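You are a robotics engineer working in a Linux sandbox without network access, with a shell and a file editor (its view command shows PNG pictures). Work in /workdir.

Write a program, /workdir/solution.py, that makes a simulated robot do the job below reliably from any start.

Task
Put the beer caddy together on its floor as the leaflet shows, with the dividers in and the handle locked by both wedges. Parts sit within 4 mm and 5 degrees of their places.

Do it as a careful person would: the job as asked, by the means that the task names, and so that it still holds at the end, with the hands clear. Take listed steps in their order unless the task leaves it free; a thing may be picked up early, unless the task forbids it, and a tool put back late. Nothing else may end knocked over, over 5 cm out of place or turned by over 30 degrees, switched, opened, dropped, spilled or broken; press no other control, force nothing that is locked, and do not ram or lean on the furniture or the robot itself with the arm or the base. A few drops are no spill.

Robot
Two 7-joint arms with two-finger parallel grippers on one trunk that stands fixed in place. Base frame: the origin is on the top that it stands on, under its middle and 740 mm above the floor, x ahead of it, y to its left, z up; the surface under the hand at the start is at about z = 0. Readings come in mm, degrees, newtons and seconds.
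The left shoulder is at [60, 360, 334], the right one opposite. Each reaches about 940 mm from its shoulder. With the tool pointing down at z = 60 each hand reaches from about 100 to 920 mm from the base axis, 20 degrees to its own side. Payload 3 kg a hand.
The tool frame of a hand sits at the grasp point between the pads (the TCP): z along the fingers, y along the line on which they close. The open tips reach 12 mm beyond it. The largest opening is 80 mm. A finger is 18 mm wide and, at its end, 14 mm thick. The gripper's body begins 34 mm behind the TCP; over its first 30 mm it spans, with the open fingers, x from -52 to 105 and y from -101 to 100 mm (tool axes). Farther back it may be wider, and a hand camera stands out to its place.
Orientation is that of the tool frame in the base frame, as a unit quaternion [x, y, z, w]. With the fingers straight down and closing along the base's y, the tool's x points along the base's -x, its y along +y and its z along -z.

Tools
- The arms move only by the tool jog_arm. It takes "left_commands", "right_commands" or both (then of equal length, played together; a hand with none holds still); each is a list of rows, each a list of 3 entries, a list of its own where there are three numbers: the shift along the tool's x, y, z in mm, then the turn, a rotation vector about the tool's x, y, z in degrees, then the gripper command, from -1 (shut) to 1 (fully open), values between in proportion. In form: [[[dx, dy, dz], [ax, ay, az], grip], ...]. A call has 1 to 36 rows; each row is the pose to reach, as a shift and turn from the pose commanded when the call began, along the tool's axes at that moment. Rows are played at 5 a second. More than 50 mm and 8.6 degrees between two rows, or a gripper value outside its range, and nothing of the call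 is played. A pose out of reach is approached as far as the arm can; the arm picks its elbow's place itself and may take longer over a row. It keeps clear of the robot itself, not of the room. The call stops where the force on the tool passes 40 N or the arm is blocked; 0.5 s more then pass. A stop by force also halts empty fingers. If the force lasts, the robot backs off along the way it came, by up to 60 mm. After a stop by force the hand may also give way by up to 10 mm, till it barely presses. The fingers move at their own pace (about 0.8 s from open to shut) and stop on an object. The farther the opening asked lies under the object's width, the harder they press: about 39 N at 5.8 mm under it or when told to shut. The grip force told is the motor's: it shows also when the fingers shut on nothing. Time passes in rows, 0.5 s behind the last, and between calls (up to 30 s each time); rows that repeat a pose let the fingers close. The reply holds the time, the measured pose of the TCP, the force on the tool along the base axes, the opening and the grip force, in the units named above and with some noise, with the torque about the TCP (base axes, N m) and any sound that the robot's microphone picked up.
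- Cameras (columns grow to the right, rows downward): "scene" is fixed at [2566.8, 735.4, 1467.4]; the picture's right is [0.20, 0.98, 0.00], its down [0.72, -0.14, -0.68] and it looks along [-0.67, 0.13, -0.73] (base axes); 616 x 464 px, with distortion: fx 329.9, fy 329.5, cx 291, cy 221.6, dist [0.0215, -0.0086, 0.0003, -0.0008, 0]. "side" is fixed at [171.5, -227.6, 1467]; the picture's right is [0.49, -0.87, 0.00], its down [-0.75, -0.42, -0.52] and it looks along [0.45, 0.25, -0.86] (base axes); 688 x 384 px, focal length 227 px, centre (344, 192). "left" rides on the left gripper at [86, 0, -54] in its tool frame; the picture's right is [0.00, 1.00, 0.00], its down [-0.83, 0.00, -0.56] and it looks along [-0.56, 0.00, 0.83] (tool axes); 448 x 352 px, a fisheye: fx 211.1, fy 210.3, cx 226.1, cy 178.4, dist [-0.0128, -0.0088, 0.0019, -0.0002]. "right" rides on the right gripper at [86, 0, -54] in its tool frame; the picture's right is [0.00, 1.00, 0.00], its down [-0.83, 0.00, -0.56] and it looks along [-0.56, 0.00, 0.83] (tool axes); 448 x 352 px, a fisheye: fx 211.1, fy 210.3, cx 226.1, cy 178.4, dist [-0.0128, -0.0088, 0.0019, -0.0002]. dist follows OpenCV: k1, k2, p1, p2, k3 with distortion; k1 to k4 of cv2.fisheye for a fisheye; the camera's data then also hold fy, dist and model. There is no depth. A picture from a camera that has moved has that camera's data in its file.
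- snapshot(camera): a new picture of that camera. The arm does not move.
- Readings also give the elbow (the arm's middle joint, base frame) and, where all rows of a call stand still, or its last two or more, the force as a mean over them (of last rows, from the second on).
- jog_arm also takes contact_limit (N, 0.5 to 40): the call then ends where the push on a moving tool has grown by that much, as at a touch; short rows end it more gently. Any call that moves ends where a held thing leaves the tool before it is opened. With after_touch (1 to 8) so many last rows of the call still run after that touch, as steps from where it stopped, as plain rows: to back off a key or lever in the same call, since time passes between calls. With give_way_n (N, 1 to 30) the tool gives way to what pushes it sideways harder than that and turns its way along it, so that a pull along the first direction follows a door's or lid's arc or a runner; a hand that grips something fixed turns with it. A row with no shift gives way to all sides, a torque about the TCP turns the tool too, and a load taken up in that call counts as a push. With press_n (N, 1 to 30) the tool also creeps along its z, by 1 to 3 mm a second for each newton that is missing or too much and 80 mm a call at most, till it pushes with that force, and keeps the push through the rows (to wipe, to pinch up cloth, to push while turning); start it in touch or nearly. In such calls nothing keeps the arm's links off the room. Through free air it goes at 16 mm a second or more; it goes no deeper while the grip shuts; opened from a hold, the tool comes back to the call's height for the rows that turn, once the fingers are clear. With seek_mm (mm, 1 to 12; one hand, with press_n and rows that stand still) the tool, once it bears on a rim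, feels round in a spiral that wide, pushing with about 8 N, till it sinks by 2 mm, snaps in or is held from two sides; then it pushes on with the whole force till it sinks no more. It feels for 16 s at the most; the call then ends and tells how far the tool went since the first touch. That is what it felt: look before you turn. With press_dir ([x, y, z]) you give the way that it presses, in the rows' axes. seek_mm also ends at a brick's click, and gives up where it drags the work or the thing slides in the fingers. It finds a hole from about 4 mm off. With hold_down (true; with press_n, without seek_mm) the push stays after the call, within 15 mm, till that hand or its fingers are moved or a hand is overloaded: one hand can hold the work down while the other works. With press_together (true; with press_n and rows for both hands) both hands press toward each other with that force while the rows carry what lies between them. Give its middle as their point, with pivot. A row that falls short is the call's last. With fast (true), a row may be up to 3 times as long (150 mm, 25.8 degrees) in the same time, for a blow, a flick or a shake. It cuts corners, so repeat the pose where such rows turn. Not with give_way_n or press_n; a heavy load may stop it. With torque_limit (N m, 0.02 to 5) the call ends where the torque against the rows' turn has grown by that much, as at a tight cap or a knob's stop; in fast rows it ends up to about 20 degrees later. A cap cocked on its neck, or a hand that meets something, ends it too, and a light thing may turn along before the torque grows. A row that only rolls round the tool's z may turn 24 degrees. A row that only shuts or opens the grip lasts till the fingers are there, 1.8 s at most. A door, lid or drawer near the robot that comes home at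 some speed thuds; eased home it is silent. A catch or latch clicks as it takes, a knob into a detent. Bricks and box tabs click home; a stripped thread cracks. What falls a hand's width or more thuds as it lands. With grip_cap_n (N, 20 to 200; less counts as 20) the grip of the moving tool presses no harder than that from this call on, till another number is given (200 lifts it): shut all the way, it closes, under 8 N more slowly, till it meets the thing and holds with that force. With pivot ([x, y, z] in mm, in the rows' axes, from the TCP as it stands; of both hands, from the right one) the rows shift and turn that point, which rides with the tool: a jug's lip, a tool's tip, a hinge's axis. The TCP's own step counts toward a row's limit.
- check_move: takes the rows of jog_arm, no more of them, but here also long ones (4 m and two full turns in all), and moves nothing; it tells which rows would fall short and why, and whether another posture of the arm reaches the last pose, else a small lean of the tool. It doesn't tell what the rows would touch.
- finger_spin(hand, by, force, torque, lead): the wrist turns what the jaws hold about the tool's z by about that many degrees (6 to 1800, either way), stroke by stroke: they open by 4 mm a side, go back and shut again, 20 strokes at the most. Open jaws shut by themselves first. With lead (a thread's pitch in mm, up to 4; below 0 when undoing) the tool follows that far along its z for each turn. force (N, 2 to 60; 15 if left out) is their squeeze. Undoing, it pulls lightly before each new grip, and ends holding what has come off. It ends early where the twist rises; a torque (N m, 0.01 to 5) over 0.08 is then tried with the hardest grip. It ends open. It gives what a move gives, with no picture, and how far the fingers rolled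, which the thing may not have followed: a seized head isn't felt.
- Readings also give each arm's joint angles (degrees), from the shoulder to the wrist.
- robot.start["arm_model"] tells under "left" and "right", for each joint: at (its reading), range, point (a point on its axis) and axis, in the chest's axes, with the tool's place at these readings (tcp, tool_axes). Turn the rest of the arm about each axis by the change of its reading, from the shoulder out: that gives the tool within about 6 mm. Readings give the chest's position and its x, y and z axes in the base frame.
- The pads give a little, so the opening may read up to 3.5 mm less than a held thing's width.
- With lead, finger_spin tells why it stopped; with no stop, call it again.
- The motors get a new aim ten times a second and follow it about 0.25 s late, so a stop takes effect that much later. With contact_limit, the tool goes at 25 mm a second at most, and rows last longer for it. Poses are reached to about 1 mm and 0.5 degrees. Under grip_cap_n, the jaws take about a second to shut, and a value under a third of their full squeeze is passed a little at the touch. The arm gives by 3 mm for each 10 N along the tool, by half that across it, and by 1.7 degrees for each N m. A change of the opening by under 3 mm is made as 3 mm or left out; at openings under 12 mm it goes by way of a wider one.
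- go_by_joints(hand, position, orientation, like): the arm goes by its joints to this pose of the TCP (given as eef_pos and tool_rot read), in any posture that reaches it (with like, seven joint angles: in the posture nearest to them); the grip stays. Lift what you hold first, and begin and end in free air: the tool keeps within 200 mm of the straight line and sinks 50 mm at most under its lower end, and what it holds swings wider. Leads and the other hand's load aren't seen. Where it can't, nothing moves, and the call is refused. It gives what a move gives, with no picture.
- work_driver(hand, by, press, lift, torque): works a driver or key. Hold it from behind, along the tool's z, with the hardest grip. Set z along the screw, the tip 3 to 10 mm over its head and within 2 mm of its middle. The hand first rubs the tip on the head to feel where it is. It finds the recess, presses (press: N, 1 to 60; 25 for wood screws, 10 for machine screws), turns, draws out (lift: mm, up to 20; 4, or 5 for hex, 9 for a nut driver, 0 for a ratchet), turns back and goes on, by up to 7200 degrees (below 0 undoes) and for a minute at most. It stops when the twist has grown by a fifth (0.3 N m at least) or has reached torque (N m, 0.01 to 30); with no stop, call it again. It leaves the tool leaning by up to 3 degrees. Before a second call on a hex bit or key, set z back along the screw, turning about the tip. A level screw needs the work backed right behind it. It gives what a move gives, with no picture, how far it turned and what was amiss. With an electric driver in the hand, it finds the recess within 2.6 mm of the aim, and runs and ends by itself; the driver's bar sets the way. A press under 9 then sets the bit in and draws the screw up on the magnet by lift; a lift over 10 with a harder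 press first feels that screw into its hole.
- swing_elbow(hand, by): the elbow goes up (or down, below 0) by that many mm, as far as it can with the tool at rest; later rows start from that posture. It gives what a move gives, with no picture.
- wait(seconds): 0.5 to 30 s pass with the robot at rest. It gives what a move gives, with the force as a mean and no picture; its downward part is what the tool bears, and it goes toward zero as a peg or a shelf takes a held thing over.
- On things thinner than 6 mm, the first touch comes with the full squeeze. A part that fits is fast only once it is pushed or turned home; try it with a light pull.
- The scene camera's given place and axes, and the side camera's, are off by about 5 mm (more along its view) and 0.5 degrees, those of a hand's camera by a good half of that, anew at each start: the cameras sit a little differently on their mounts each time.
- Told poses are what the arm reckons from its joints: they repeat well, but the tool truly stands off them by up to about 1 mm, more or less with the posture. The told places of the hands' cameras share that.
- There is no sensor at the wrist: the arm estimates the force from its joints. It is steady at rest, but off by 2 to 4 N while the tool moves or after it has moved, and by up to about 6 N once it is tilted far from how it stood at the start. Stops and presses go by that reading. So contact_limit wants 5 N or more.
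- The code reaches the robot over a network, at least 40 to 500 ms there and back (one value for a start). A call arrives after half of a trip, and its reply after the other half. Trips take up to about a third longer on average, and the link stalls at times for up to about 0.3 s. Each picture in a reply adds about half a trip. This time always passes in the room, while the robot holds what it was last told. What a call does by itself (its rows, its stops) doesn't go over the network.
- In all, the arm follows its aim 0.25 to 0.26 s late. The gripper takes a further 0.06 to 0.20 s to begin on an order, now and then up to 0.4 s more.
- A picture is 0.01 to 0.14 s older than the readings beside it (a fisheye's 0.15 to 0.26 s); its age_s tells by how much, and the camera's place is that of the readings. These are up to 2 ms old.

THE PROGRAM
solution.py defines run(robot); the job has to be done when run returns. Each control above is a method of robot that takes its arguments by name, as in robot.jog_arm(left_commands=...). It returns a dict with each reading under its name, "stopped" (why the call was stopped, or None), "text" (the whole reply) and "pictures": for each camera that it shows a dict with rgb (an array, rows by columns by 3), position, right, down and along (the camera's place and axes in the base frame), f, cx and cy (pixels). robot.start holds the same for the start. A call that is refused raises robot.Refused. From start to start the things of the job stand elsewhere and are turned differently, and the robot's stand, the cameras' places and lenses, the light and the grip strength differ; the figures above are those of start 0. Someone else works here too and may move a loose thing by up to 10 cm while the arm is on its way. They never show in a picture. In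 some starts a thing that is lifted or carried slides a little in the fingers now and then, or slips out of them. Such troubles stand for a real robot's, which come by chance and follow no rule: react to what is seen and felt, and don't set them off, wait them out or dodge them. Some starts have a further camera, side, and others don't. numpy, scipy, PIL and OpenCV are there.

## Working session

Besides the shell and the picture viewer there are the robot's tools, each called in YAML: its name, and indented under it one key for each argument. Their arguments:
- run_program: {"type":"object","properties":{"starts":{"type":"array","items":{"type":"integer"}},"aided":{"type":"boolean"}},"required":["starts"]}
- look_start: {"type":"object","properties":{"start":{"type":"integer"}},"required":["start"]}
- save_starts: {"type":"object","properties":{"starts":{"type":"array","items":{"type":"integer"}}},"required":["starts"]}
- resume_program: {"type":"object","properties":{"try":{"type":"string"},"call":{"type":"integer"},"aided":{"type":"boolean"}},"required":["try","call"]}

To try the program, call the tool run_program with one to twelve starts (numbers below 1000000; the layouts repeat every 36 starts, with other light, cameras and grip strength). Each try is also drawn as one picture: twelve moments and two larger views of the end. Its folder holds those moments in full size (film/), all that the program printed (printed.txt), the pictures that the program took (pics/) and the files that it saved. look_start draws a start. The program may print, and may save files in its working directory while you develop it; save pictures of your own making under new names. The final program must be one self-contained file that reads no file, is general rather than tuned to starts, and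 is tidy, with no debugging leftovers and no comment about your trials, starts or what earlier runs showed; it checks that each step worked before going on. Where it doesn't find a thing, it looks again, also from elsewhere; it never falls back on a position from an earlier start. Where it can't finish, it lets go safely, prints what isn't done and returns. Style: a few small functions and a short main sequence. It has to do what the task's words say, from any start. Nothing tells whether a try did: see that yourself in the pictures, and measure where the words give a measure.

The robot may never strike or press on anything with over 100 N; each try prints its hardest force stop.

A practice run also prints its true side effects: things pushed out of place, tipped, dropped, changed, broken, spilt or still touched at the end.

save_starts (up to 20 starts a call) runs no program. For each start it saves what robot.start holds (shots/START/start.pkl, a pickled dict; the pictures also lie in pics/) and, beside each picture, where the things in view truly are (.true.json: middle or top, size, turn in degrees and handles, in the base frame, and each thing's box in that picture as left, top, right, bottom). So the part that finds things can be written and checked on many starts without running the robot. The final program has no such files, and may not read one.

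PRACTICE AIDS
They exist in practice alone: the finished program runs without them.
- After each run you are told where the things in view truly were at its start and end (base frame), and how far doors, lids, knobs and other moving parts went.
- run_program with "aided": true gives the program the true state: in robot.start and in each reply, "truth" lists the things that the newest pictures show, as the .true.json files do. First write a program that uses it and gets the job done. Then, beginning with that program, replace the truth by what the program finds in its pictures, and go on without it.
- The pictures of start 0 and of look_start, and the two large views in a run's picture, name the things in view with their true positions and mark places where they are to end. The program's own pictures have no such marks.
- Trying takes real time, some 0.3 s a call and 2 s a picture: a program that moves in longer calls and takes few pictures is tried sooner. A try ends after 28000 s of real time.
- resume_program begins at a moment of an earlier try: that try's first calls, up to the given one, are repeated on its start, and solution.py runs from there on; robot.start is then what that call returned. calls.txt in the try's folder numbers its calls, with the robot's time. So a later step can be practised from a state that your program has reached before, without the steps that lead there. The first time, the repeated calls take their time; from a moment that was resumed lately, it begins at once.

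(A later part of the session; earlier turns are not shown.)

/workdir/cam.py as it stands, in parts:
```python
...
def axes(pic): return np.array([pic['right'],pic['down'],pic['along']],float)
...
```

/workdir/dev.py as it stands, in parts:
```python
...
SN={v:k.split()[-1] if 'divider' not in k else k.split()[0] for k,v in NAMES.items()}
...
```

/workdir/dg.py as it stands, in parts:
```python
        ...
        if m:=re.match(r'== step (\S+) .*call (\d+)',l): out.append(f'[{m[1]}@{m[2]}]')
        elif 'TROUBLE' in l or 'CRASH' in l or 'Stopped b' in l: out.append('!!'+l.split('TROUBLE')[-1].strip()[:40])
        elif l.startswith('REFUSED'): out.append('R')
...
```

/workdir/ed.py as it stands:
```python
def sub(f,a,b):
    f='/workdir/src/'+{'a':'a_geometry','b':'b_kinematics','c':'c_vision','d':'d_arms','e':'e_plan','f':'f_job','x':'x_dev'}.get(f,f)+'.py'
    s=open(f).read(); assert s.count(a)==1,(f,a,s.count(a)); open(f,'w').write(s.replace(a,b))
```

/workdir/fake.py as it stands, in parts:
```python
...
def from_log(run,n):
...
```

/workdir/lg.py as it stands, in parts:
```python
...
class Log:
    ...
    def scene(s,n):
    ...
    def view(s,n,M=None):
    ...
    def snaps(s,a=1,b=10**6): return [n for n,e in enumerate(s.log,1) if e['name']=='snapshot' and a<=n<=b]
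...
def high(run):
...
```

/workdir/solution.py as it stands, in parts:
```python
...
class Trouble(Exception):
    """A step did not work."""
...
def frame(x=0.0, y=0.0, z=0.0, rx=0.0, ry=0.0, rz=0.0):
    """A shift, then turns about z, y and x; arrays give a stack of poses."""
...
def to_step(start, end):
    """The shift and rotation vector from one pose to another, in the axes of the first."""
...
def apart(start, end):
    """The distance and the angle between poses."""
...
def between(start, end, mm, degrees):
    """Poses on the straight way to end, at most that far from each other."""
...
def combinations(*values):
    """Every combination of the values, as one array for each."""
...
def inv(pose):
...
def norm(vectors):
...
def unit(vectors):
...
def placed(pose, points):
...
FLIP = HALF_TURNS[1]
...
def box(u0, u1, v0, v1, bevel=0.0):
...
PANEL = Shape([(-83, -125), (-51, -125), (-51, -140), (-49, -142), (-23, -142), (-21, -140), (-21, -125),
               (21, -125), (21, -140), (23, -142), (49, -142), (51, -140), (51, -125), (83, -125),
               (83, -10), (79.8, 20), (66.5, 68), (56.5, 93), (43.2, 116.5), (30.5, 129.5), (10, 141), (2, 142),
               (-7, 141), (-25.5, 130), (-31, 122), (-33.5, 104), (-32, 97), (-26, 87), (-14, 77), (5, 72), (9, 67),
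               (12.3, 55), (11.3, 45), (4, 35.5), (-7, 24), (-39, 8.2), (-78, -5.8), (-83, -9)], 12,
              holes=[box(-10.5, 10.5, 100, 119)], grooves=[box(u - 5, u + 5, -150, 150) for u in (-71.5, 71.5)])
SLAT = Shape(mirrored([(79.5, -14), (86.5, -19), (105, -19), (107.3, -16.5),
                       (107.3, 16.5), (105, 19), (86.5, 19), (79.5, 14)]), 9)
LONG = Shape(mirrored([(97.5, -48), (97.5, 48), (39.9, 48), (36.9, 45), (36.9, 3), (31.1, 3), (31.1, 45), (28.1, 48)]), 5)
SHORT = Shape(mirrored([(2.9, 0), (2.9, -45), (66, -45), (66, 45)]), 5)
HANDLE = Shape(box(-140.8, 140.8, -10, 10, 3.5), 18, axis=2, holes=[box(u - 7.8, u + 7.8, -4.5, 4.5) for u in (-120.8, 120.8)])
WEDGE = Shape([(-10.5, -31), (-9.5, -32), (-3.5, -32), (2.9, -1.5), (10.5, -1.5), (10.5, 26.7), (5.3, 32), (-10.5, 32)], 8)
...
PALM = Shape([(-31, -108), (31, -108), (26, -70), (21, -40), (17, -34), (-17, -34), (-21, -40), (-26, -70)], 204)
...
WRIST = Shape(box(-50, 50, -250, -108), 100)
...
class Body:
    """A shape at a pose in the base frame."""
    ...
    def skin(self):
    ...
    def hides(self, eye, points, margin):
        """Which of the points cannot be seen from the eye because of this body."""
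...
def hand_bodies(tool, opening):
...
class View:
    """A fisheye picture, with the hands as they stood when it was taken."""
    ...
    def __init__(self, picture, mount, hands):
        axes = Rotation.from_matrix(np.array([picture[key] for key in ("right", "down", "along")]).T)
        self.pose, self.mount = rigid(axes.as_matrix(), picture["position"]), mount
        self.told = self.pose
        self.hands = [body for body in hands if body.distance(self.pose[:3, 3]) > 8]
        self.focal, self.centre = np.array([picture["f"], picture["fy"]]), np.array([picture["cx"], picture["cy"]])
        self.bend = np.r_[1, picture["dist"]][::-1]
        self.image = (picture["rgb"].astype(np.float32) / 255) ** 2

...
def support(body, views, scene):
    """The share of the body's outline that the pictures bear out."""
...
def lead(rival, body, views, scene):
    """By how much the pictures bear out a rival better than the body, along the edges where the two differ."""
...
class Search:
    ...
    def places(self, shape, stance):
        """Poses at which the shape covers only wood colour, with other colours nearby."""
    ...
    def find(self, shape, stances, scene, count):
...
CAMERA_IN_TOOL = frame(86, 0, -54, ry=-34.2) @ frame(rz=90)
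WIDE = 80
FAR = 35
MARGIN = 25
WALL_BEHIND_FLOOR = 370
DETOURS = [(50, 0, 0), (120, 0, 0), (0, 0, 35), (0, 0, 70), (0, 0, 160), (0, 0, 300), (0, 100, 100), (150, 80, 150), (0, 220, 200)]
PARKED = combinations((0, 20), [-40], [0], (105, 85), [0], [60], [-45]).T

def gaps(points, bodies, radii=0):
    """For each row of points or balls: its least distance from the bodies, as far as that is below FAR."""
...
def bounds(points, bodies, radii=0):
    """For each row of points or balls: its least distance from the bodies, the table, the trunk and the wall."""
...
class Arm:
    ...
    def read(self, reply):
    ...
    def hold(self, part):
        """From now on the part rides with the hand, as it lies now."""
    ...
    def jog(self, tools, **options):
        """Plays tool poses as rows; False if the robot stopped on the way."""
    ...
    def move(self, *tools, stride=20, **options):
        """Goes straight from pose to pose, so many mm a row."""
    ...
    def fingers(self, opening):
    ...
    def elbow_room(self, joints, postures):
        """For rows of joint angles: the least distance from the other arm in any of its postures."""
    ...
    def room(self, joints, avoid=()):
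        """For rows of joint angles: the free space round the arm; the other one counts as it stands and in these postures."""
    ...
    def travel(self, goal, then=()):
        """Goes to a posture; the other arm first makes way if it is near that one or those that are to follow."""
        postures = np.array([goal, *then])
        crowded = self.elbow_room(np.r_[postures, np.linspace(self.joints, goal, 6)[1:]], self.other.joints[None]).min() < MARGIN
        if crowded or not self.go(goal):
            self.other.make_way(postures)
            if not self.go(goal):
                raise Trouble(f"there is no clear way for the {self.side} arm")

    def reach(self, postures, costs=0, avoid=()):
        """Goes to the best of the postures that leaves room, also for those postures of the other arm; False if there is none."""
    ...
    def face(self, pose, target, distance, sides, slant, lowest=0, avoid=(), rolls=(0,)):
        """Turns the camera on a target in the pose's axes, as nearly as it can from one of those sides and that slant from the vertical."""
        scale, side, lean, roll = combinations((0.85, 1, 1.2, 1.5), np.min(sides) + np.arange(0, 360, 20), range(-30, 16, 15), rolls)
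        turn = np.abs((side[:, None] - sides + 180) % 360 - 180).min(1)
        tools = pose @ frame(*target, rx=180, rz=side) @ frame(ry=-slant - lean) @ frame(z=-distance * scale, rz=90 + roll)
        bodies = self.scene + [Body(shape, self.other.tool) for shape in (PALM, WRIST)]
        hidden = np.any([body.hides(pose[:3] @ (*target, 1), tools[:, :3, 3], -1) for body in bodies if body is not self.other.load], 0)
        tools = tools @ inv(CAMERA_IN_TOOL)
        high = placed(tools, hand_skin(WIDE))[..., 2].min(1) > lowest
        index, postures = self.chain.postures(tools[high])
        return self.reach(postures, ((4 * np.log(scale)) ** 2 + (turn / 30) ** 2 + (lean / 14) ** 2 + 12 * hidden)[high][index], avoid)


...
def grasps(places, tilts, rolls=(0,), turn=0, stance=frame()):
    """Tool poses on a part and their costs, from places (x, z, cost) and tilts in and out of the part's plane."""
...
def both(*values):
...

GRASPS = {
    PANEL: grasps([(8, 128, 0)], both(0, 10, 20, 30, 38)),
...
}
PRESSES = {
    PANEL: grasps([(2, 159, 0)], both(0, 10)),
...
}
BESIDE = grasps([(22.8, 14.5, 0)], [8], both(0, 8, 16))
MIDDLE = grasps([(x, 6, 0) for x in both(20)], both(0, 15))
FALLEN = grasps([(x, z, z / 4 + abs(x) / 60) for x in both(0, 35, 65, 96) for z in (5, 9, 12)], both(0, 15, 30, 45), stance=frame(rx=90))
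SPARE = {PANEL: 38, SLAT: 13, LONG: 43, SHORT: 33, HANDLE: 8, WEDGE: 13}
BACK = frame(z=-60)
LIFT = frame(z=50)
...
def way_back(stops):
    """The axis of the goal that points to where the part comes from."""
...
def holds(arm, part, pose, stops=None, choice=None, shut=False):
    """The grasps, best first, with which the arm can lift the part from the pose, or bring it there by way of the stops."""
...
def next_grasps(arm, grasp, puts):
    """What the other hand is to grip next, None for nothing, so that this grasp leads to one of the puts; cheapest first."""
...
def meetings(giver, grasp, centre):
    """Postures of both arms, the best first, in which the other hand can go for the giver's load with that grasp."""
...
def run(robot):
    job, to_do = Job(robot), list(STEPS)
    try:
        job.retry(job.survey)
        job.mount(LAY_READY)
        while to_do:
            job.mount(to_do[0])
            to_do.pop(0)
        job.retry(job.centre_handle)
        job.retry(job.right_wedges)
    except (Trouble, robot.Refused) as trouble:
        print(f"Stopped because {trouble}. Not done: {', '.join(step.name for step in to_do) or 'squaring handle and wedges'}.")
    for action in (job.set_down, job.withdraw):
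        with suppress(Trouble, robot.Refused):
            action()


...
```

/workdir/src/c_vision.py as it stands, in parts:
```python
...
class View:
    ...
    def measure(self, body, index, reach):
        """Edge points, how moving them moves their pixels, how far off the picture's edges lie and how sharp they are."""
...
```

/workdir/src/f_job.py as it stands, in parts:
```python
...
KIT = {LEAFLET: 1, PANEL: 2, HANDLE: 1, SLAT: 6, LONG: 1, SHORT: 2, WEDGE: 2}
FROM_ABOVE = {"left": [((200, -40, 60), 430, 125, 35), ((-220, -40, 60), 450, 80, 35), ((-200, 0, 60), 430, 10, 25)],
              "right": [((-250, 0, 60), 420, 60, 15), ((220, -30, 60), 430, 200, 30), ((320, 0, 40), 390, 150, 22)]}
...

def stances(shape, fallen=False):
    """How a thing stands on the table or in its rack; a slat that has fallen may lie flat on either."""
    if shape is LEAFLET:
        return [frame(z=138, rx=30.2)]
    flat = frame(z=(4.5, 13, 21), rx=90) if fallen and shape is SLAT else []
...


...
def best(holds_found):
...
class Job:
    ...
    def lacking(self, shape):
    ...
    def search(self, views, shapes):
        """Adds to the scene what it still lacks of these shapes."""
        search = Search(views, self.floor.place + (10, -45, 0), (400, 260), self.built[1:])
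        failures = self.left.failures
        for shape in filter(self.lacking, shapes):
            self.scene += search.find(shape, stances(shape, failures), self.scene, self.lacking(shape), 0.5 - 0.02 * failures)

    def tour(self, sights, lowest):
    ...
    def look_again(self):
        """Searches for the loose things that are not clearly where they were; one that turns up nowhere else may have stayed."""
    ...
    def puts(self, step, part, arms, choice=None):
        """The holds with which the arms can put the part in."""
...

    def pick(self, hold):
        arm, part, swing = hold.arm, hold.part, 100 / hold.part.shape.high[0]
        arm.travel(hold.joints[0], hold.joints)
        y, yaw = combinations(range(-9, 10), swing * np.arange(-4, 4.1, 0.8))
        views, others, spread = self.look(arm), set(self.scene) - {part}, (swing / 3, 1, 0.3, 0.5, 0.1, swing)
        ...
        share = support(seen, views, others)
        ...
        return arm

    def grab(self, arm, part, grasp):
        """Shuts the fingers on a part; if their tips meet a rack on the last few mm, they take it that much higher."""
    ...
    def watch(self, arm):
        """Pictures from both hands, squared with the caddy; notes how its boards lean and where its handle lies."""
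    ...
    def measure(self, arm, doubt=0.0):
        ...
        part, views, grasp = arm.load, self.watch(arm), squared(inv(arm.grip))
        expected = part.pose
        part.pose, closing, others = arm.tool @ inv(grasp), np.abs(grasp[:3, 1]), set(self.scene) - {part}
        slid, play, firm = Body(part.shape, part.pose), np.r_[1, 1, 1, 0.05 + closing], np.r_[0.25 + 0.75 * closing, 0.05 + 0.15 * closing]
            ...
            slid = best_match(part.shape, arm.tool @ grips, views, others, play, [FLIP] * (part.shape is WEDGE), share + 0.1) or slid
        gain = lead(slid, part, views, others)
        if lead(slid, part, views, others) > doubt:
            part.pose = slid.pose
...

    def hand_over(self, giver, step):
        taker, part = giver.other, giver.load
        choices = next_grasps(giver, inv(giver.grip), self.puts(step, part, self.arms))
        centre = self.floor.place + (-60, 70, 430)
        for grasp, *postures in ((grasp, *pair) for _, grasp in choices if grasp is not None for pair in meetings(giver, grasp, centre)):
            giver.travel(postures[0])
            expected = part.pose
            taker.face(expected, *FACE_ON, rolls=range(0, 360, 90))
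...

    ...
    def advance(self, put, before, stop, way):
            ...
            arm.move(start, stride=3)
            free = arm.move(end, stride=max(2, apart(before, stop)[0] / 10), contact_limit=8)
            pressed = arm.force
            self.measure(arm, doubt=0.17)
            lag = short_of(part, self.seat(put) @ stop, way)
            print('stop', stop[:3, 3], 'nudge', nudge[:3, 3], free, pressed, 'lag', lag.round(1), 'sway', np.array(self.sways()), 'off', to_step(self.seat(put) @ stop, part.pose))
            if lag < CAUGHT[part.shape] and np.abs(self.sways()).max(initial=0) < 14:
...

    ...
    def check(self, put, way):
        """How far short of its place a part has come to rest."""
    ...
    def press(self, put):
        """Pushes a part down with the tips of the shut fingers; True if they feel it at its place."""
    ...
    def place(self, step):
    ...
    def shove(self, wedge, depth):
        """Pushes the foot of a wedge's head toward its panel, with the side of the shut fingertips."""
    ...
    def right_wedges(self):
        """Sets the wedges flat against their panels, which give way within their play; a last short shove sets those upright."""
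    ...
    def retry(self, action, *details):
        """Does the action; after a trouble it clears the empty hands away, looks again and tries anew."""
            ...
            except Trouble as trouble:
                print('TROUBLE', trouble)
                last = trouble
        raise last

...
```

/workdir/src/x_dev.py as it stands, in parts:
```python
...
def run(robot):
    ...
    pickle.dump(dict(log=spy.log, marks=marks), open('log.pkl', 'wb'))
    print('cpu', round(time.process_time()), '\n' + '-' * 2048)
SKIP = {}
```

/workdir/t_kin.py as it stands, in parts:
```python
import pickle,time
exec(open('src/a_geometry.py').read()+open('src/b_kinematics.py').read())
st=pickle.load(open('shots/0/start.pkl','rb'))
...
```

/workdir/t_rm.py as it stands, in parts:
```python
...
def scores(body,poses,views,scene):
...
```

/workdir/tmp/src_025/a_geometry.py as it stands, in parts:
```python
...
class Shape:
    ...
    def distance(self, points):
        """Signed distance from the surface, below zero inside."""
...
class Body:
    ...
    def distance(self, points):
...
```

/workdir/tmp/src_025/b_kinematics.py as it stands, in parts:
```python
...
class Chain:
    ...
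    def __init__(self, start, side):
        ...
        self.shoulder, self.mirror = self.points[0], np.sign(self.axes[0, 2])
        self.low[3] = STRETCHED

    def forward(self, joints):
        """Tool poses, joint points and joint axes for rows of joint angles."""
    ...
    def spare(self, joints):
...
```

```bash
cd /workdir && for d in runs/02[2-6]_*; do echo $d $(stat -c %y $d/solution.py | cut -c12-19) $(stat -c %y $d/pics/$(ls -tr $d/pics | head -1) | cut -c12-19) $(stat -c %y $d/printed.txt | cut -c12-19); done; df -h /workdir | tail -1; du -sh runs
```

```text
runs/022_start35 18:18:54 00:00:00 18:57:52
runs/022_start36 18:19:18 00:00:00 19:01:48
runs/022_start37 18:18:55 00:00:00 19:06:03
runs/022_start38 18:19:18 00:00:00 18:59:14
runs/022_start39 18:18:55 00:00:00 18:59:31
runs/022_start40 18:18:55 00:00:00 19:00:18
runs/023_start41 19:13:23 00:00:00 19:47:38
runs/023_start42 19:13:46 00:00:00 19:49:14
runs/023_start43 19:13:24 00:00:00 19:50:18
runs/023_start44 19:13:23 00:00:00 19:50:41
runs/023_start45 19:13:46 00:00:00 19:50:13
runs/023_start46 19:13:24 00:00:00 20:06:57
runs/024_start46 20:39:21 00:00:00 21:30:24
runs/024_start47 20:39:20 00:00:00 21:23:33
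runs/024_start48 20:39:20 00:00:00 21:21:31
runs/024_start49 20:39:20 00:00:00 21:18:41
runs/025_start46 21:49:55 00:00:00 22:37:19
runs/025_start50 21:49:54 00:00:00 22:27:40
runs/026_start46 22:49:51 00:00:00 23:37:10
runs/026_start51 22:49:51 00:00:00 23:33:51
/dev/vda        252G  9.5G   72G  12% /
7.9G	runs
```

```bash
cd /workdir && awk 'length>125 {print FILENAME":"FNR": "$0}' src/[a-g]_*.py | grep -v "print(" | sed 's/src\///'
```

```text
a_geometry.py:154:                     rows += [(a + k * (self.half - 2) * up, up, np.cross(last, up), out, 0 * up) for k in (-0.6, -0.2, 0.2, 0.6)]
a_geometry.py:196: HANDLE = Shape(box(-140.8, 140.8, -10, 10, 3.5), 18, axis=2, holes=[box(u - 7.8, u + 7.8, -4.5, 4.5) for u in (-120.8, 120.8)])
b_kinematics.py:63:         return norm(np.c_[(1 - self.spare(joints) / 30).clip(0), joints[:, [2, 4]] / 120, (np.abs(joints[:, 1]) - 68).clip(0) / 6]) ** 2
c_vision.py:181:     """Gives the body the pose of a row that the pictures bear out best, in doubt the first; edges count by how far they move."""
c_vision.py:187:         scores[k] += (placed(change, points) * unit(rates)).sum(1) ** 2 @ (np.exp(-offsets ** 2) * np.minimum(sharp / 0.1, 1) - 0.2)
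d_arms.py:10: DETOURS = [(50, 0, 0), (120, 0, 0), (0, 0, 35), (0, 0, 70), (0, 0, 160), (0, 0, 300), (0, 100, 100), (150, 80, 150), (0, 220, 200)]
d_arms.py:20:         near = np.flatnonzero(((axes > (skin - reach).min(1, keepdims=True)) & (axes < (skin + reach).max(1, keepdims=True))).all(0))
d_arms.py:85:         return View(picture, self.mount, [Body(WRIST, self.other.tool)] + hand_bodies(self.tool, self.width) + hand_bodies(self.other.tool, self.other.width))
d_arms.py:104:         return self.jog(np.concatenate([between(a, b, stride, min(stride, 7)) for a, b in zip([self.aim, *tools], tools)]), **options)
d_arms.py:117:         straight = norm(places - np.linspace(*places[::10], 11)).max() < 120 and places[:, 2].min() > places[::10, 2].min() - 30
d_arms.py:158:         """For rows of joint angles: the free space round the arm; the other one counts as it stands and in these postures."""
d_arms.py:175:             return self.room(joints) >= np.minimum(tight - 0.2 * np.abs(tight) - 2 + np.abs(joints[:, None] - ends) @ SWEEP / 60, margin).min(1)
d_arms.py:220:         crowded = self.elbow_room(np.r_[postures, np.linspace(self.joints, goal, 6)[1:]], self.other.joints[None]).min() < MARGIN
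d_arms.py:227:         """Goes to the best of the postures that leaves room, also for those postures of the other arm; False if there is none."""
d_arms.py:247:         """Turns the camera on a target in the pose's axes, as nearly as it can from one of those sides and that slant from the vertical."""
d_arms.py:248:         scale, side, lean, roll = combinations((0.85, 1, 1.2, 1.5), np.min(sides) + np.arange(0, 360, 20), range(-30, 16, 15), rolls)
d_arms.py:252:         hidden = np.any([body.hides(pose[:3] @ (*target, 1), tools[:, :3, 3], -1) for body in bodies if body is not self.other.load], 0)
d_arms.py:256:         return self.reach(postures, ((4 * np.log(scale)) ** 2 + (turn / 30) ** 2 + (lean / 14) ** 2 + 12 * hidden)[high][index], avoid)
e_plan.py:25:     LONG: grasps([(x, z, abs(x) / 60 + z / 8 - 4) for x in both(0, 9, 18, 52, 85) for z in (38, 43)], both(0, 4, 8, 12, 16, 25)),
e_plan.py:28:     WEDGE: joined(grasps([(0, 17, 0)], both(0, 4, 8, 12, 16, 19, 22, 26), turn=90), grasps([(-5.5, 19, 0)], [0], stance=frame(rx=180))),
e_plan.py:39: FALLEN = grasps([(x, z, z / 4 + abs(x) / 60) for x in both(0, 35, 65, 96) for z in (5, 9, 12)], both(0, 15, 30, 45), stance=frame(rx=90))
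e_plan.py:83:     free = np.isfinite(costs) & (np.minimum(gaps(placed(poses, skin), [Body(part.shape, np.eye(4))]), bounds(points, bodies)) > 0.5)
f_job.py:15:          frame((0, 0, 0, 2.8, 0.8), (70, 0, 0, 0, 0), (255, 130, 14, 5.5, -0.5), ry=(0, 0, 2.5, 2.5, 0)), ((0, 0, 80), 270, (-90, 90), 60)),
f_job.py:18:     Step("handle", HANDLE, [frame(0, 0, 243.2)], frame((-265, -260, -236, -48, -22, 0), 0, (25, 0, 0, 0, 0, 0)), ((-114, 0, 0), 200, 300, 65)),
f_job.py:31: NUDGES = 0.5 * np.array([(0, 0, 0), (0, 0, 0), (0, 1, 0), (0, -1, 0), (1, 0, 1), (-1, 0, -1), (0, 2, 0), (0, -2, 0), (2, 0, 2), (-2, 0, -2)])
f_job.py:118:             self.scene += search.find(shape, stances(shape, failures), self.scene, self.lacking(shape), 0.5 - 0.02 * failures)
f_job.py:145:         """Searches for the loose things that are not clearly where they were; one that turns up nowhere else may have stayed."""
f_job.py:163:         return best(hold for arm in arms for goal in self.floor.pose @ step.goals for hold in holds(arm, part, goal, step.stops, choice))
f_job.py:171:         picks = (holds(arm, part, part.pose, choice=FALLEN if part.fallen else None) for part, arm in product(parts, self.arms))
f_job.py:189:         if support(seen, views, others) < 0.4 - 0.03 * arm.failures or norm(seen.place - part.place) > 6 and not arm.failures:
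f_job.py:231:         """Finds out from both cameras how the load lies in the hand; with more doubt it takes more to believe that it has slid."""
f_job.py:235:         slid, play, firm = Body(part.shape, part.pose), np.r_[1, 1, 1, 0.05 + closing], np.r_[0.25 + 0.75 * closing, 0.05 + 0.15 * closing]
f_job.py:242:             slid = best_match(part.shape, arm.tool @ grips, views, others, play, [FLIP] * (part.shape is WEDGE), share + 0.1) or slid
f_job.py:256:         for grasp, *postures in ((grasp, *pair) for _, grasp in choices if grasp is not None for pair in meetings(giver, grasp, centre)):
f_job.py:387:         if step.shape is not HANDLE and (self.check(put, way_back(step.stops)) > 3 or step.shape is WEDGE) and not self.press(put):
f_job.py:432:         """Sets the wedges flat against their panels, which give way within their play; a last short shove sets those upright."""
```

```bash
cd /workdir && cp -r src tmp/src_026b && python - <<'E'
from ed import sub
sub('a','''                    rows += [(a + k * (self.half - 2) * up, up, np.cross(last, up), out, 0 * up) for k in (-0.6, -0.2, 0.2, 0.6)]
''','''                    rows += [(a + k * (self.half - 2) * up, up, np.cross(last, up), out, 0 * up)
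                             for k in (-0.6, -0.2, 0.2, 0.6)]
''')
sub('a','''18, axis=2, holes=[box(u - 7.8''','''18, axis=2,
               holes=[box(u - 7.8''')
sub('b','''        return norm(np.c_[(1 - self.spare(joints) / 30).clip(0), joints[:, [2, 4]] / 120, (np.abs(joints[:, 1]) - 68).clip(0) / 6]) ** 2
''','''        cramped, low = (1 - self.spare(joints) / 30).clip(0), (np.abs(joints[:, 1]) - 68).clip(0) / 6
        return norm(np.c_[cramped, joints[:, [2, 4]] / 120, low]) ** 2
''')
s=open('src/b_kinematics.py').read(); i=s.index('\n\nSTRETCHED'); s=s[:i]
s=s.replace('''kinematics

class Chain''','''kinematics

STRETCHED = 30  # the least bend of the elbow
SWEEP = np.array([12, 12, 10, 8, 5, 6, 3])  # about how many mm the hand moves for a degree of each joint
# Balls that cover an arm: (back from the wrist, sideways, radius), and (x, y, z, radius) in the tool's axes.
FOREARM = [(0, -14, 52), (0, 20, 52), (0, 52, 53), (0, 80, 57), (45, 70, 54), (90, 58, 52), (140, 40, 54),
           (190, 15, 56), (250, 0, 58), (320, 0, 58), (384, 0, 58)]
FLANGE = [(0, 0, -h, 46) for h in (128, 155, 185, 215, 250)] + [(0, y, -124, 27) for y in (-68, 68)]


class Chain''')
open('src/b_kinematics.py','w').write(s)
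sub('c','''        self.told = self.pose
''','''        self.told = self.pose  #D
''')
sub('c','''    """Gives the body the pose of a row that the pictures bear out best, in doubt the first; edges count by how far they move."""''',
'''    """Gives the body that one of a row of poses which the pictures bear out best, in doubt the first."""''')
sub('c','''        scores[k] += (placed(change, points) * unit(rates)).sum(1) ** 2 @ (np.exp(-offsets ** 2) * np.minimum(sharp / 0.1, 1) - 0.2)
''','''        telling = (placed(change, points) * unit(rates)).sum(1) ** 2
        scores[k] += telling @ (np.exp(-offsets ** 2) * np.minimum(sharp / 0.1, 1) - 0.2)
''')
sub('d','''WIDE = 80
FAR = 35
MARGIN = 25
WALL_BEHIND_FLOOR = 370
DETOURS = [(50, 0, 0), (120, 0, 0), (0, 0, 35), (0, 0, 70), (0, 0, 160), (0, 0, 300), (0, 100, 100), (150, 80, 150), (0, 220, 200)]
''','''WIDE = 80  # the largest opening
FAR = 35  # gaps are measured up to this
MARGIN = 25  # the gap kept on free ways
WALL_BEHIND_FLOOR = 370
# Ways to dodge: back along the tool, toward the shoulder, up.
DETOURS = [(50, 0, 0), (120, 0, 0), (0, 0, 35), (0, 0, 70), (0, 0, 160), (0, 0, 300),
           (0, 100, 100), (150, 80, 150), (0, 220, 200)]
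'''.replace("Ways to dodge","Ways round an obstacle"))
sub('d','''        near = np.flatnonzero(((axes > (skin - reach).min(1, keepdims=True)) & (axes < (skin + reach).max(1, keepdims=True))).all(0))
''','''        low, high = skin.min(1, keepdims=True) - reach, skin.max(1, keepdims=True) + reach
        near = np.flatnonzero(((axes > low) & (axes < high)).all(0))
''')
sub('d','''        return View(picture, self.mount, [Body(WRIST, self.other.tool)] + hand_bodies(self.tool, self.width) + hand_bodies(self.other.tool, self.other.width))
''','''        hands = hand_bodies(self.tool, self.width) + hand_bodies(self.other.tool, self.other.width)
        return View(picture, self.mount, [Body(WRIST, self.other.tool)] + hands)
''')
sub('d','''        return self.jog(np.concatenate([between(a, b, stride, min(stride, 7)) for a, b in zip([self.aim, *tools], tools)]), **options)
''','''        legs = [between(a, b, stride, min(stride, 7)) for a, b in zip([self.aim, *tools], tools)]
        return self.jog(np.concatenate(legs), **options)
''')
sub('d','''        straight = norm(places - np.linspace(*places[::10], 11)).max() < 120 and places[:, 2].min() > places[::10, 2].min() - 30
        if (straight or short) and''','''        bow, sag = norm(places - np.linspace(*places[::10], 11)).max(), places[::10, 2].min() - places[:, 2].min()
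        if (bow < 120 and sag < 30 or short) and''')
sub('d','''"""For rows of joint angles: the free space round the arm; the other one counts as it stands and in these postures."""''',
'''"""For rows of joint angles: the room round the arm; the other one counts as it stands and in these postures."""''')
sub('d','''            return self.room(joints) >= np.minimum(tight - 0.2 * np.abs(tight) - 2 + np.abs(joints[:, None] - ends) @ SWEEP / 60, margin).min(1)
''','''            near_ends = tight - 0.2 * np.abs(tight) - 2 + np.abs(joints[:, None] - ends) @ SWEEP / 60
            return self.room(joints) >= np.minimum(near_ends, margin).min(1)
''')
sub('d','''        postures = np.array([goal, *then])
        crowded = self.elbow_room(np.r_[postures, np.linspace(self.joints, goal, 6)[1:]], self.other.joints[None]).min() < MARGIN
''','''        postures, way = np.array([goal, *then]), np.linspace(self.joints, goal, 6)[1:]
        crowded = self.elbow_room(np.r_[postures, way], self.other.joints[None]).min() < MARGIN
''')
sub('d','''"""Goes to the best of the postures that leaves room, also for those postures of the other arm; False if there is none."""''',
'''"""Goes to the best posture that leaves room, also for those postures of the other arm; False if there is none."""''')
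sub('d','''        """Turns the camera on a target in the pose's axes, as nearly as it can from one of those sides and that slant from the vertical."""
        scale, side, lean, roll = combinations((0.85, 1, 1.2, 1.5), np.min(sides) + np.arange(0, 360, 20), range(-30, 16, 15), rolls)
''','''        """Turns the camera on a target in the pose's axes, if it can from one of those sides and at that slant."""
        all_round = np.min(sides) + np.arange(0, 360, 20)
        scale, side, lean, roll = combinations((0.85, 1, 1.2, 1.5), all_round, range(-30, 16, 15), rolls)
''')
sub('d','''        bodies = self.scene + [Body(shape, self.other.tool) for shape in (PALM, WRIST)]
        hidden = np.any([body.hides(pose[:3] @ (*target, 1), tools[:, :3, 3], -1) for body in bodies if body is not self.other.load], 0)
''','''        bodies = {*self.scene, Body(PALM, self.other.tool), Body(WRIST, self.other.tool)} - {self.other.load}
        hidden = np.any([body.hides(pose[:3] @ (*target, 1), tools[:, :3, 3], -1) for body in bodies], 0)
        costs = (4 * np.log(scale)) ** 2 + (turn / 30) ** 2 + (lean / 14) ** 2 + 12 * hidden
''')
sub('d','''self.reach(postures, ((4 * np.log(scale)) ** 2 + (turn / 30) ** 2 + (lean / 14) ** 2 + 12 * hidden)[high][index], avoid)''','''self.reach(postures, costs[high][index], avoid)''')
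sub('e','''for z in (38, 43)], both(0, 4, 8, 12, 16, 25)),''','''for z in (38, 43)],
                 both(0, 4, 8, 12, 16, 25)),''')
sub('e','''turn=90), grasps([(-5.5, 19, 0)]''','''turn=90),
                  grasps([(-5.5, 19, 0)]''')
sub('e','''GRASPS = {''','''# To carry a part.
GRASPS = {''')
sub('e','''PRESSES = {''','''# To push it down with the shut fingers.
PRESSES = {''')
sub('e','''BESIDE = grasps([(22.8, 14.5, 0)], [8], both(0, 8, 16))
MIDDLE = grasps([(x, 6, 0) for x in both(20)], both(0, 15))
FALLEN = grasps([(x, z, z / 4 + abs(x) / 60) for x in both(0, 35, 65, 96) for z in (5, 9, 12)], both(0, 15, 30, 45), stance=frame(rx=90))
SPARE = {PANEL: 38, SLAT: 13, LONG: 43, SHORT: 33, HANDLE: 8, WEDGE: 13}
''','''# To shove a wedge, to slide the handle, to pick up a slat that lies flat.
BESIDE = grasps([(22.8, 14.5, 0)], [8], both(0, 8, 16))
MIDDLE = grasps([(x, 6, 0) for x in both(20)], both(0, 15))
FALLEN = grasps([(x, z, z / 4 + abs(x) / 60) for x in both(0, 35, 65, 96) for z in (5, 9, 12)],
                both(0, 15, 30, 45), stance=frame(rx=90))
SPARE = {PANEL: 38, SLAT: 13, LONG: 43, SHORT: 33, HANDLE: 8, WEDGE: 13}  # the opening beyond a part's width
''')
sub('e','''    free = np.isfinite(costs) & (np.minimum(gaps(placed(poses, skin), [Body(part.shape, np.eye(4))]), bounds(points, bodies)) > 0.5)
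''','''    gap = np.minimum(gaps(placed(poses, skin), [Body(part.shape, np.eye(4))]), bounds(points, bodies))
    free = np.isfinite(costs) & (gap > 0.5)
''')
sub('f','''ry=(0, 0, 2.5, 2.5, 0)), ((0, 0, 80)''','''ry=(0, 0, 2.5, 2.5, 0)),
         ((0, 0, 80)''')
sub('f','''(25, 0, 0, 0, 0, 0)), ((-114''','''(25, 0, 0, 0, 0, 0)),
         ((-114''')
s=open('src/f_job.py').read(); i,j=s.index('FROM_ABOVE = '),s.index('\n\ndef stances')
s=s[:i]+'''
# More sights, given like a step's watch.
FROM_ABOVE = {"left": [((200, -40, 60), 430, 125, 35), ((-220, -40, 60), 450, 80, 35), ((-200, 0, 60), 430, 10, 25)],
              "right": [((-250, 0, 60), 420, 60, 15), ((220, -30, 60), 430, 200, 30), ((320, 0, 40), 390, 150, 22)]}
FROM_NEAR = {"left": [((x, -30, 0), 250, side, 30) for x, side in ((-60, 20), (0, 90), (60, 160))],
             "right": [((x, -30, 0), 250, side, 30) for x, side in ((0, 270), (60, 180), (-40, 90))]}
BY_THE_ENDS = {"left": [((-200, -60, 30), 260, 80, 35), ((210, -50, 30), 260, 100, 40), ((0, 170, 0), 300, 90, 20)],
               "right": [((-180, -110, 30), 220, 90, 20), ((180, -110, 30), 220, 90, 20), ((300, 30, 30), 260, 150, 25)]}
FAR_HOLE = ((102, 0, 0), 200, 240, 65)
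FACE_ON = ((0, 0, 0), 240, (-90, 90), 85)
HANDLE_END = ((135, 0, 12), 190, (-55, 55), 55)
WEDGE_SIDE = ((125, 0, 12), 170, (-80, 80), 70)

MOUNT_ERROR = (4, 4, 6, 0.6, 0.6, 0.6)
ARM_ERROR = (0.5, 0.5, 0.5, 0.1, 0.1, 0.1)
CAUGHT = {PANEL: 6, SLAT: 5, LONG: 3.2, SHORT: 5, HANDLE: 6, WEDGE: 4}  # a part that lags this much has caught
NUDGES = 0.5 * np.array([(0, 0, 0), (0, 0, 0), (0, 1, 0), (0, -1, 0), (1, 0, 1), (-1, 0, -1),
                         (0, 2, 0), (0, -2, 0), (2, 0, 2), (-2, 0, -2)])
LEANS = {PANEL: (frame(z=-127), 4), LONG: (frame(z=-48), 13)}  # a board's foot, and how far it can lean
SWINGS = (-9, 9, -7, 5.5, -4, 3, -2, 1, 0)
SHOVES = (13, 13, 3)
'''+s[j:]
open('src/f_job.py','w').write(s)
sub('f','''        failures = self.left.failures
        for shape in filter(self.lacking, shapes):
            self.scene += search.find(shape, stances(shape, failures), self.scene, self.lacking(shape), 0.5 - 0.02 * failures)
''','''        fallen, least = self.left.failures > 0, 0.5 - 0.02 * self.left.failures
        for shape in filter(self.lacking, shapes):
            self.scene += search.find(shape, stances(shape, fallen), self.scene, self.lacking(shape), least)
''')
sub('f','''"""Searches for the loose things that are not clearly where they were; one that turns up nowhere else may have stayed."""''',
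'''"""Searches for the loose things that are not clearly where they were; one found nowhere else may have stayed."""''')
sub('f','''        return best(hold for arm in arms for goal in self.floor.pose @ step.goals for hold in holds(arm, part, goal, step.stops, choice))
''','''        goals = self.floor.pose @ step.goals
        return best(hold for arm, goal in product(arms, goals) for hold in holds(arm, part, goal, step.stops, choice))
''')
sub('f','''choice=FALLEN if part.fallen else None) for part, arm in product(parts, self.arms))''','''choice=FALLEN if part.fallen else None)
                 for part, arm in product(parts, self.arms))''')
sub('f','''    def pick(self, hold):
        arm, part, swing = hold.arm, hold.part, 100 / hold.part.shape.high[0]
        arm.travel(hold.joints[0], hold.joints)
        y, yaw''','''    def look_close(self, arm, part):
        """The pose of a resting part, as the hand that is about to take it sees it."""
        swing = 100 / part.shape.high[0]
        y, yaw''')
sub('f','''        if support(seen, views, others) < 0.4 - 0.03 * arm.failures or norm(seen.place - part.place) > 6 and not arm.failures:
            raise Trouble("the part is no longer where it was seen")
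        print('pick', arm.side, part.place, 'moved', to_step(part.pose, seen.pose))
        grasp = FLIP @ hold.grasp if apart(part.pose, seen.pose)[1] > 90 else hold.grasp
        self.source = part.pose = seen.pose
        self.grab(arm, part, grasp)
''','''        unclear, moved = support(seen, views, others) < 0.4 - 0.03 * arm.failures, norm(seen.place - part.place) > 6
        if unclear or moved and not arm.failures:
            raise Trouble("the part is no longer where it was seen")
        print('pick', arm.side, part.place, 'moved', to_step(part.pose, seen.pose))
        return seen.pose

    def pick(self, hold):
        arm, part = hold.arm, hold.part
        arm.travel(hold.joints[0], hold.joints)
        self.source = part.pose = self.look_close(arm, part)
        self.grab(arm, part, FLIP @ hold.grasp if apart(hold.pose, part.pose)[1] > 90 else hold.grasp)
''')
sub('f','''        """Finds out from both cameras how the load lies in the hand; with more doubt it takes more to believe that it has slid."""''',
'''        """Finds out how the load lies in the hand; with more doubt it takes more to believe that it has slid."""''')
sub('f','''        expected = part.pose
        part.pose, closing''','''        expected = part.pose  #D
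        part.pose, closing''')
sub('f','''        slid, play, firm = Body(part.shape, part.pose), np.r_[1, 1, 1, 0.05 + closing], np.r_[0.25 + 0.75 * closing, 0.05 + 0.15 * closing]
''','''        play, firm = np.r_[1, 1, 1, 0.05 + closing], np.r_[0.25 + 0.75 * closing, 0.05 + 0.15 * closing]
        slid, flips = Body(part.shape, part.pose), [FLIP] if part.shape is WEDGE else []
''')
sub('f','''play, [FLIP] * (part.shape is WEDGE), share''','''play, flips, share''')
sub('f','''        gain = lead(slid, part, views, others)
''','''        gain = lead(slid, part, views, others)  #D
''')
sub('f','''        choices = next_grasps(giver, inv(giver.grip), self.puts(step, part, self.arms))
        centre = self.floor.place + (-60, 70, 430)
        for grasp, *postures in ((grasp, *pair) for _, grasp in choices if grasp is not None for pair in meetings(giver, grasp, centre)):
''','''        choices = next_grasps(giver, inv(giver.grip), self.puts(step, part, self.arms))
        centre = self.floor.place + (-60, 70, 430)
        ways = ((grasp, pair) for _, grasp in choices if grasp is not None for pair in meetings(giver, grasp, centre))
        for grasp, postures in ways:
''')
sub('f','''    def hand_over(self, giver, step):
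''','''    def hand_over(self, giver, step):
        """Passes the load to the other hand, unless it is found to have slid; gives the arm that then holds it."""
''')
sub('f','''            free = arm.move(end''','''            arm.move(end''')
sub('f','''            pressed = arm.force
''','''            pressed = arm.force  #D
''')
sub('f','''nudge[:3, 3], free, pressed''','''nudge[:3, 3], pressed''')
sub('f','''        if step.shape is not HANDLE and (self.check(put, way_back(step.stops)) > 3 or step.shape is WEDGE) and not self.press(put):
''','''        proud = step.shape is not HANDLE and self.check(put, way_back(step.stops)) > 3
        if (proud or step.shape is WEDGE) and not self.press(put):
''')
sub('f','''"""Sets the wedges flat against their panels, which give way within their play; a last short shove sets those upright."""''',
'''"""Sets the wedges flat against the panels, which lean away within their play till the last, short shove."""''')
sub('f','''                print('TROUBLE', trouble)
''','''                print(f"Setback: {trouble}.")
''')
sub('g_main','''        job.retry(job.centre_handle)
''','')
import re,glob
for f in glob.glob('src/[a-f]_*.py'):
    s=open(f).read(); s=re.sub(r"(?m)^( +print\((?!f\").*)$",r"\1  #D",s); open(f,'w').write(s)
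open('final.py','w').write('''import glob,sys
s=''.join(l for f in sorted(glob.glob('src/[a-w]_*.py')) for l in open(f) if not l.rstrip().endswith('#D'))
compile(s,'solution.py','exec'); open(sys.argv[1] if sys.argv[1:] else 'solution.py','w').write(s)
''')
E
sed -i "s/'TROUBLE' in l/'TROUBLE' in l or 'Setback' in l/; s/l.split('TROUBLE')\[-1\]/l.split('TROUBLE')[-1].split('Setback:')[-1]/" dg.py
python final.py tmp/final.py; wc tmp/final.py; grep -n "print" tmp/final.py; awk 'length>125' tmp/final.py; python -m pyflakes tmp/final.py 2>&1 | head; cat f2.sh; cat fake.py | head -50
```

```text
 1545  9866 80133 tmp/final.py
1504:                print(f"Setback: {trouble}.")
1542:        print(f"Stopped because {trouble}. Not done: {', '.join(step.name for step in to_do) or 'squaring handle and wedges'}.")
        print(f"Stopped because {trouble}. Not done: {', '.join(step.name for step in to_do) or 'squaring handle and wedges'}.")
python3.13: No module named pyflakes
#!/bin/bash
(timeout 560 python t_fake.py $1 > tmp/fa.txt 2>&1 &  timeout 560 python t_fake.py $2 > tmp/fb.txt 2>&1; wait); cat tmp/fa.txt tmp/fb.txt | sed 's/\.\([] ]\)/\1/g; s/  */ /g' | cut -c1-200
# kinematic stand-in for the robot: checks planning offline
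from dev import *
from tr import truth
class Fake:
    class Refused(Exception): pass
    def __init__(s,n):
        s.start=pickle.load(open(f'/workdir/shots/{n}/start.pkl','rb')); s.r=dict(s.start); s.ch={k:Chain(s.start,k) for k in('left','right')}; s.t=0; s.log=[]
        s.q={k:np.array(s.start[k+'_joint angles']) for k in s.ch}; s.held=9
    def put(s,k,q):
        s.q[k]=q; T=s.ch[k].forward(q[None])[0][0]; s.r.update({k+'_eef_pos':T[:3,3],k+'_tool_rot':Rotation.from_matrix(T[:3,:3]).as_quat(),k+'_joint angles':q,'stopped':None}); return dict(s.r)
    def go_by_joints(s,hand,position,orientation,like):
        s.t+=.9+abs(like-s.q[hand]).max()/42; s.log.append((hand[0],np.round(position).astype(int).tolist())); return s.put(hand,np.array(like))
    def jog_arm(s,**kw):
        k='left' if 'left_commands' in kw else 'right'; q=s.q[k]; T=s.ch[k].forward(q[None])[0][0]
        for a,b,g in kw[k+'_commands']:
            n,ok=s.ch[k].solve((T@from_step(a+b))[None],q,1); s.t+=.2
            if not ok[0]: print('   !! unreachable row',k); break
            q=n[0]
        s.r[k+'_grip_width']=max(s.held,(g+1)*40); s.t+=.7
        return s.put(k,q)
    def snapshot(s,camera): return s.start
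def from_log(run,n):
    from lg import Log,SHAPES
    L=Log(run); st=L.log[n-1]['state']; R=Fake(int(run.split('start')[1])%36); J=Job(R)
    for nme,p,built in st['scene']:
        b=Body(SHAPES[nme],np.array(p)); J.scene.append(b)
        if built: J.built.append(b)
        if nme=='FLOOR': J.floor=b
    J.homes.update({J.scene[k]:p for k,p in st['homes'].items()})
    for a in J.arms:
        d=st['arms'][a.side]; R.r[a.side+'_grip_width']=d['width']; a.read(R.put(a.side,d['joints'])); a.tool=d['tool']; a.aim=d['aim']; a.mount.pose=d['mount']; a.opening=d['opening']
        if d['load'] is not None: a.load=J.scene[d['load']]; a.grip=d['grip']
    return J,L
```

```bash
cd /workdir && python - <<'E'
from ed import sub
sub('g_main','''        print(f"Stopped because {trouble}. Not done: {', '.join(step.name for step in to_do) or 'squaring handle and wedges'}.")
''','''        undone = [step.name for step in to_do] + ["setting the wedges straight"]
        print(f"Stopped because {trouble}. Not done: {', '.join(undone)}.")
''')
E
cat > t_q.py <<'E'
from fake import *
from lg import Log
# replays recorded pictures through the reworked methods
def feed(J,L,ns):
    it=iter(ns); J.look=lambda *arms:[L.view(next(it)) for a in arms]
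run='026_start51'; L=Log(run)
n=[n for n in L.snaps() if 'pick' in L.log[n-1]['where']][3]; J,_=from_log(run,n); feed(J,L,[n]); arm=getattr(J,L.log[n-1]['kw']['camera'])
part=min((b for b in J.scene if b.shape is SLAT),key=lambda b:b.distance((arm.tool@frame(z=60))[:3,3])); J.look_close(arm,part)
n=[n for n in L.snaps() if 'measure' in L.log[n-1]['where']][-2]; J,_=from_log(run,n); feed(J,L,[n,n+1]); J.measure(next(a for a in J.arms if a.load))
J,_=from_log(run,834); feed(J,L,[863,864]); J.left.robot.held=0
for w in J.built[-2:]: print(SN[w.shape])
J.built.sort(key=lambda b:(b.shape is WEDGE,b.place[0]*(b.shape is WEDGE))); J.right_wedges()
J,_=from_log(run,676); feed(J,L,L.snaps(718)[:6]+[680,687,690,698,713,717]); J.left.failures=J.right.failures=1
J.scene.remove(max((b for b in J.scene if b.shape is WEDGE),key=lambda b:b.place[0])); J.look_again(); print([(SN[b.shape],b.place) for b in J.scene if b not in J.built])
E
python t_q.py && ./f2.sh 16 18 | tail -12
```

```text
[0.87, 0.87] [] pick right [ 338.01 -110.47   22.96] moved [ 0.23  1.41  0.03 -0.14 -0.01 -0.02]
[0.55, 0.39, 0.35] in hand 0.66 [-0.37 -0.24 -0.74  0.14  0.01  0.  ] 0.01
wedge
wedge
shoved left [0. 0. 0.] [ 0.  0.  0.  0. -0.  0.]
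shoved right [0. 0. 0.] [-0.  0. -0.  0.  0. -0.]
shoved left [0. 0. 0.] [ 0.  0.  0.  0. -0.  0.]
[0.7, 0.62, 0.6] 
wedge (array([-0.09,  0.12, -0.06, -0.02, -1.04, -0.07]), np.float64(0.7)) [-1.1   0.55]
[0.78, 0.7, 0.66] 
wedge (array([-0.66, -0.16, -0.47,  0.09, -0.91, -0.04]), np.float64(0.78)) [-1.1   0.55]
again [ 558.84 -164.71  252.  ] 0.75
again [ 388.4  -283.72   35.7 ] 0.71
[0.0, 0.0, 0.0] [0.5, 0.5, 0.43] [0.0] [('leaflet', array([ 536.58, -405.69,  137.58])), ('wedge', array([ 388.4 , -283.72,   35.7 ])), ('wedge', array([ 731.47, -284.58,   35.7 ])), ('bar', array([ 558.84, -164.71,  252.  ]))]
2 slat pick [ 338 -210] r c4.2 u0 lean[ 0 16] cam[ 0 -1] | eye 336 az70 sl58 | put r c1.4 u-0 lean[16 0] cam[-1 -0] | 11s robot 138
3 slat pick [ 376 -210] r c5.0 u-64 lean[ 0 16] cam[ 0 -1] | eye 240 az135 sl88 | eye 336 az-90 sl58 | put l c0.6 u-29 lean[0 0] cam[ 1 -0] | 11s robot 199
4 slat pick [ 744 -210] r c7.0 u-64 lean[-0 -0] cam[-0 1] | eye 336 az70 sl58 | put r c1.7 u-64 lean[0 0] cam[ 1 -0] | 10s robot 248
5 slat pick [ 782 -210] r c5.7 u-64 lean[ 0 16] cam[ 0 -1] | eye 240 az20 sl91 | eye 336 az-90 sl58 | put l c0.9 u0 lean[-16 -0] cam[ 1 -0] | 7s robot 311
6 slat pick [ 271 -195] l c8.4 u-95 lean[-1 16] cam[-0 1] | eye 240 az-135 sl88 | eye 336 az70 sl58 | put r c0.9 u0 lean[16 0] cam[-1 -0] | 7s robot 370
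7 slat pick [ 820 -210] r c8.0 u-64 lean[-8 16] cam[-0 -1] | eye 240 az135 sl88 | eye 336 az-90 sl58 | put l c0.4 u0 lean[8 0] cam[-1 0] | 6s robot 431
8 long divider pick [ 225 -220] l c10.0 u-52 lean[ 0 -8] cam[ 0 -1] | eye 270 az-90 sl60 | put l c4.8 u-52 lean[ 8 -0] cam[1 0] | 13s robot 473
9 short divider pick [ 875 -230] r c6.0 u54 lean[ -5 -28] cam[ 0 -1] | eye 280 az130 sl50 | put r c0.9 u-54 lean[ -0 -28] cam[-0 -1] | 4s robot 512
10 short divider pick [ 921 -230] r c17.4 u54 lean[-23 -34] cam[ 0 -1] | eye 240 az38 sl70 | eye 280 az-50 sl50 | put l c0.7 u-54 lean[-0 20] cam[-0 1] | 4s robot 566
11 handle pick [550 -71] l c9.1 u105 lean[-0 -0] cam[-1 0] | eye 300 az-100 sl65 | put l c2.6 u-105 lean[-0 0] cam[ 1 -0] | eye 240 az-120 sl65 | 5s robot 608
12 wedgeeye 190 az125 sl55 | eye 190 az-55 sl55 | eye 190 az125 sl70 | eye 190 az-55 sl55 | pick [ 730 -385] r c1.6 u0 lean[ -0 -12] cam[0 1] | eye 228 az120 sl80 | put r c0.4 u0 lean[-0 12] cam[-0 -1
13 wedgeeye 228 az125 sl70 | eye 190 az-55 sl55 | pick [ 390 -385] r c1.8 u0 lean[-0 -4] cam[0 1] | eye 228 az80 sl80 | put r c0.3 u0 lean[0 4] cam[ 0 -1] | 3s robot 738
```

```bash
cd /workdir && sed -i "s/'-' \* 2048/'-' * 1500/" src/x_dev.py && python build.py 0 14 && cp -r src tmp/src_027
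```

```text
(no output)
```

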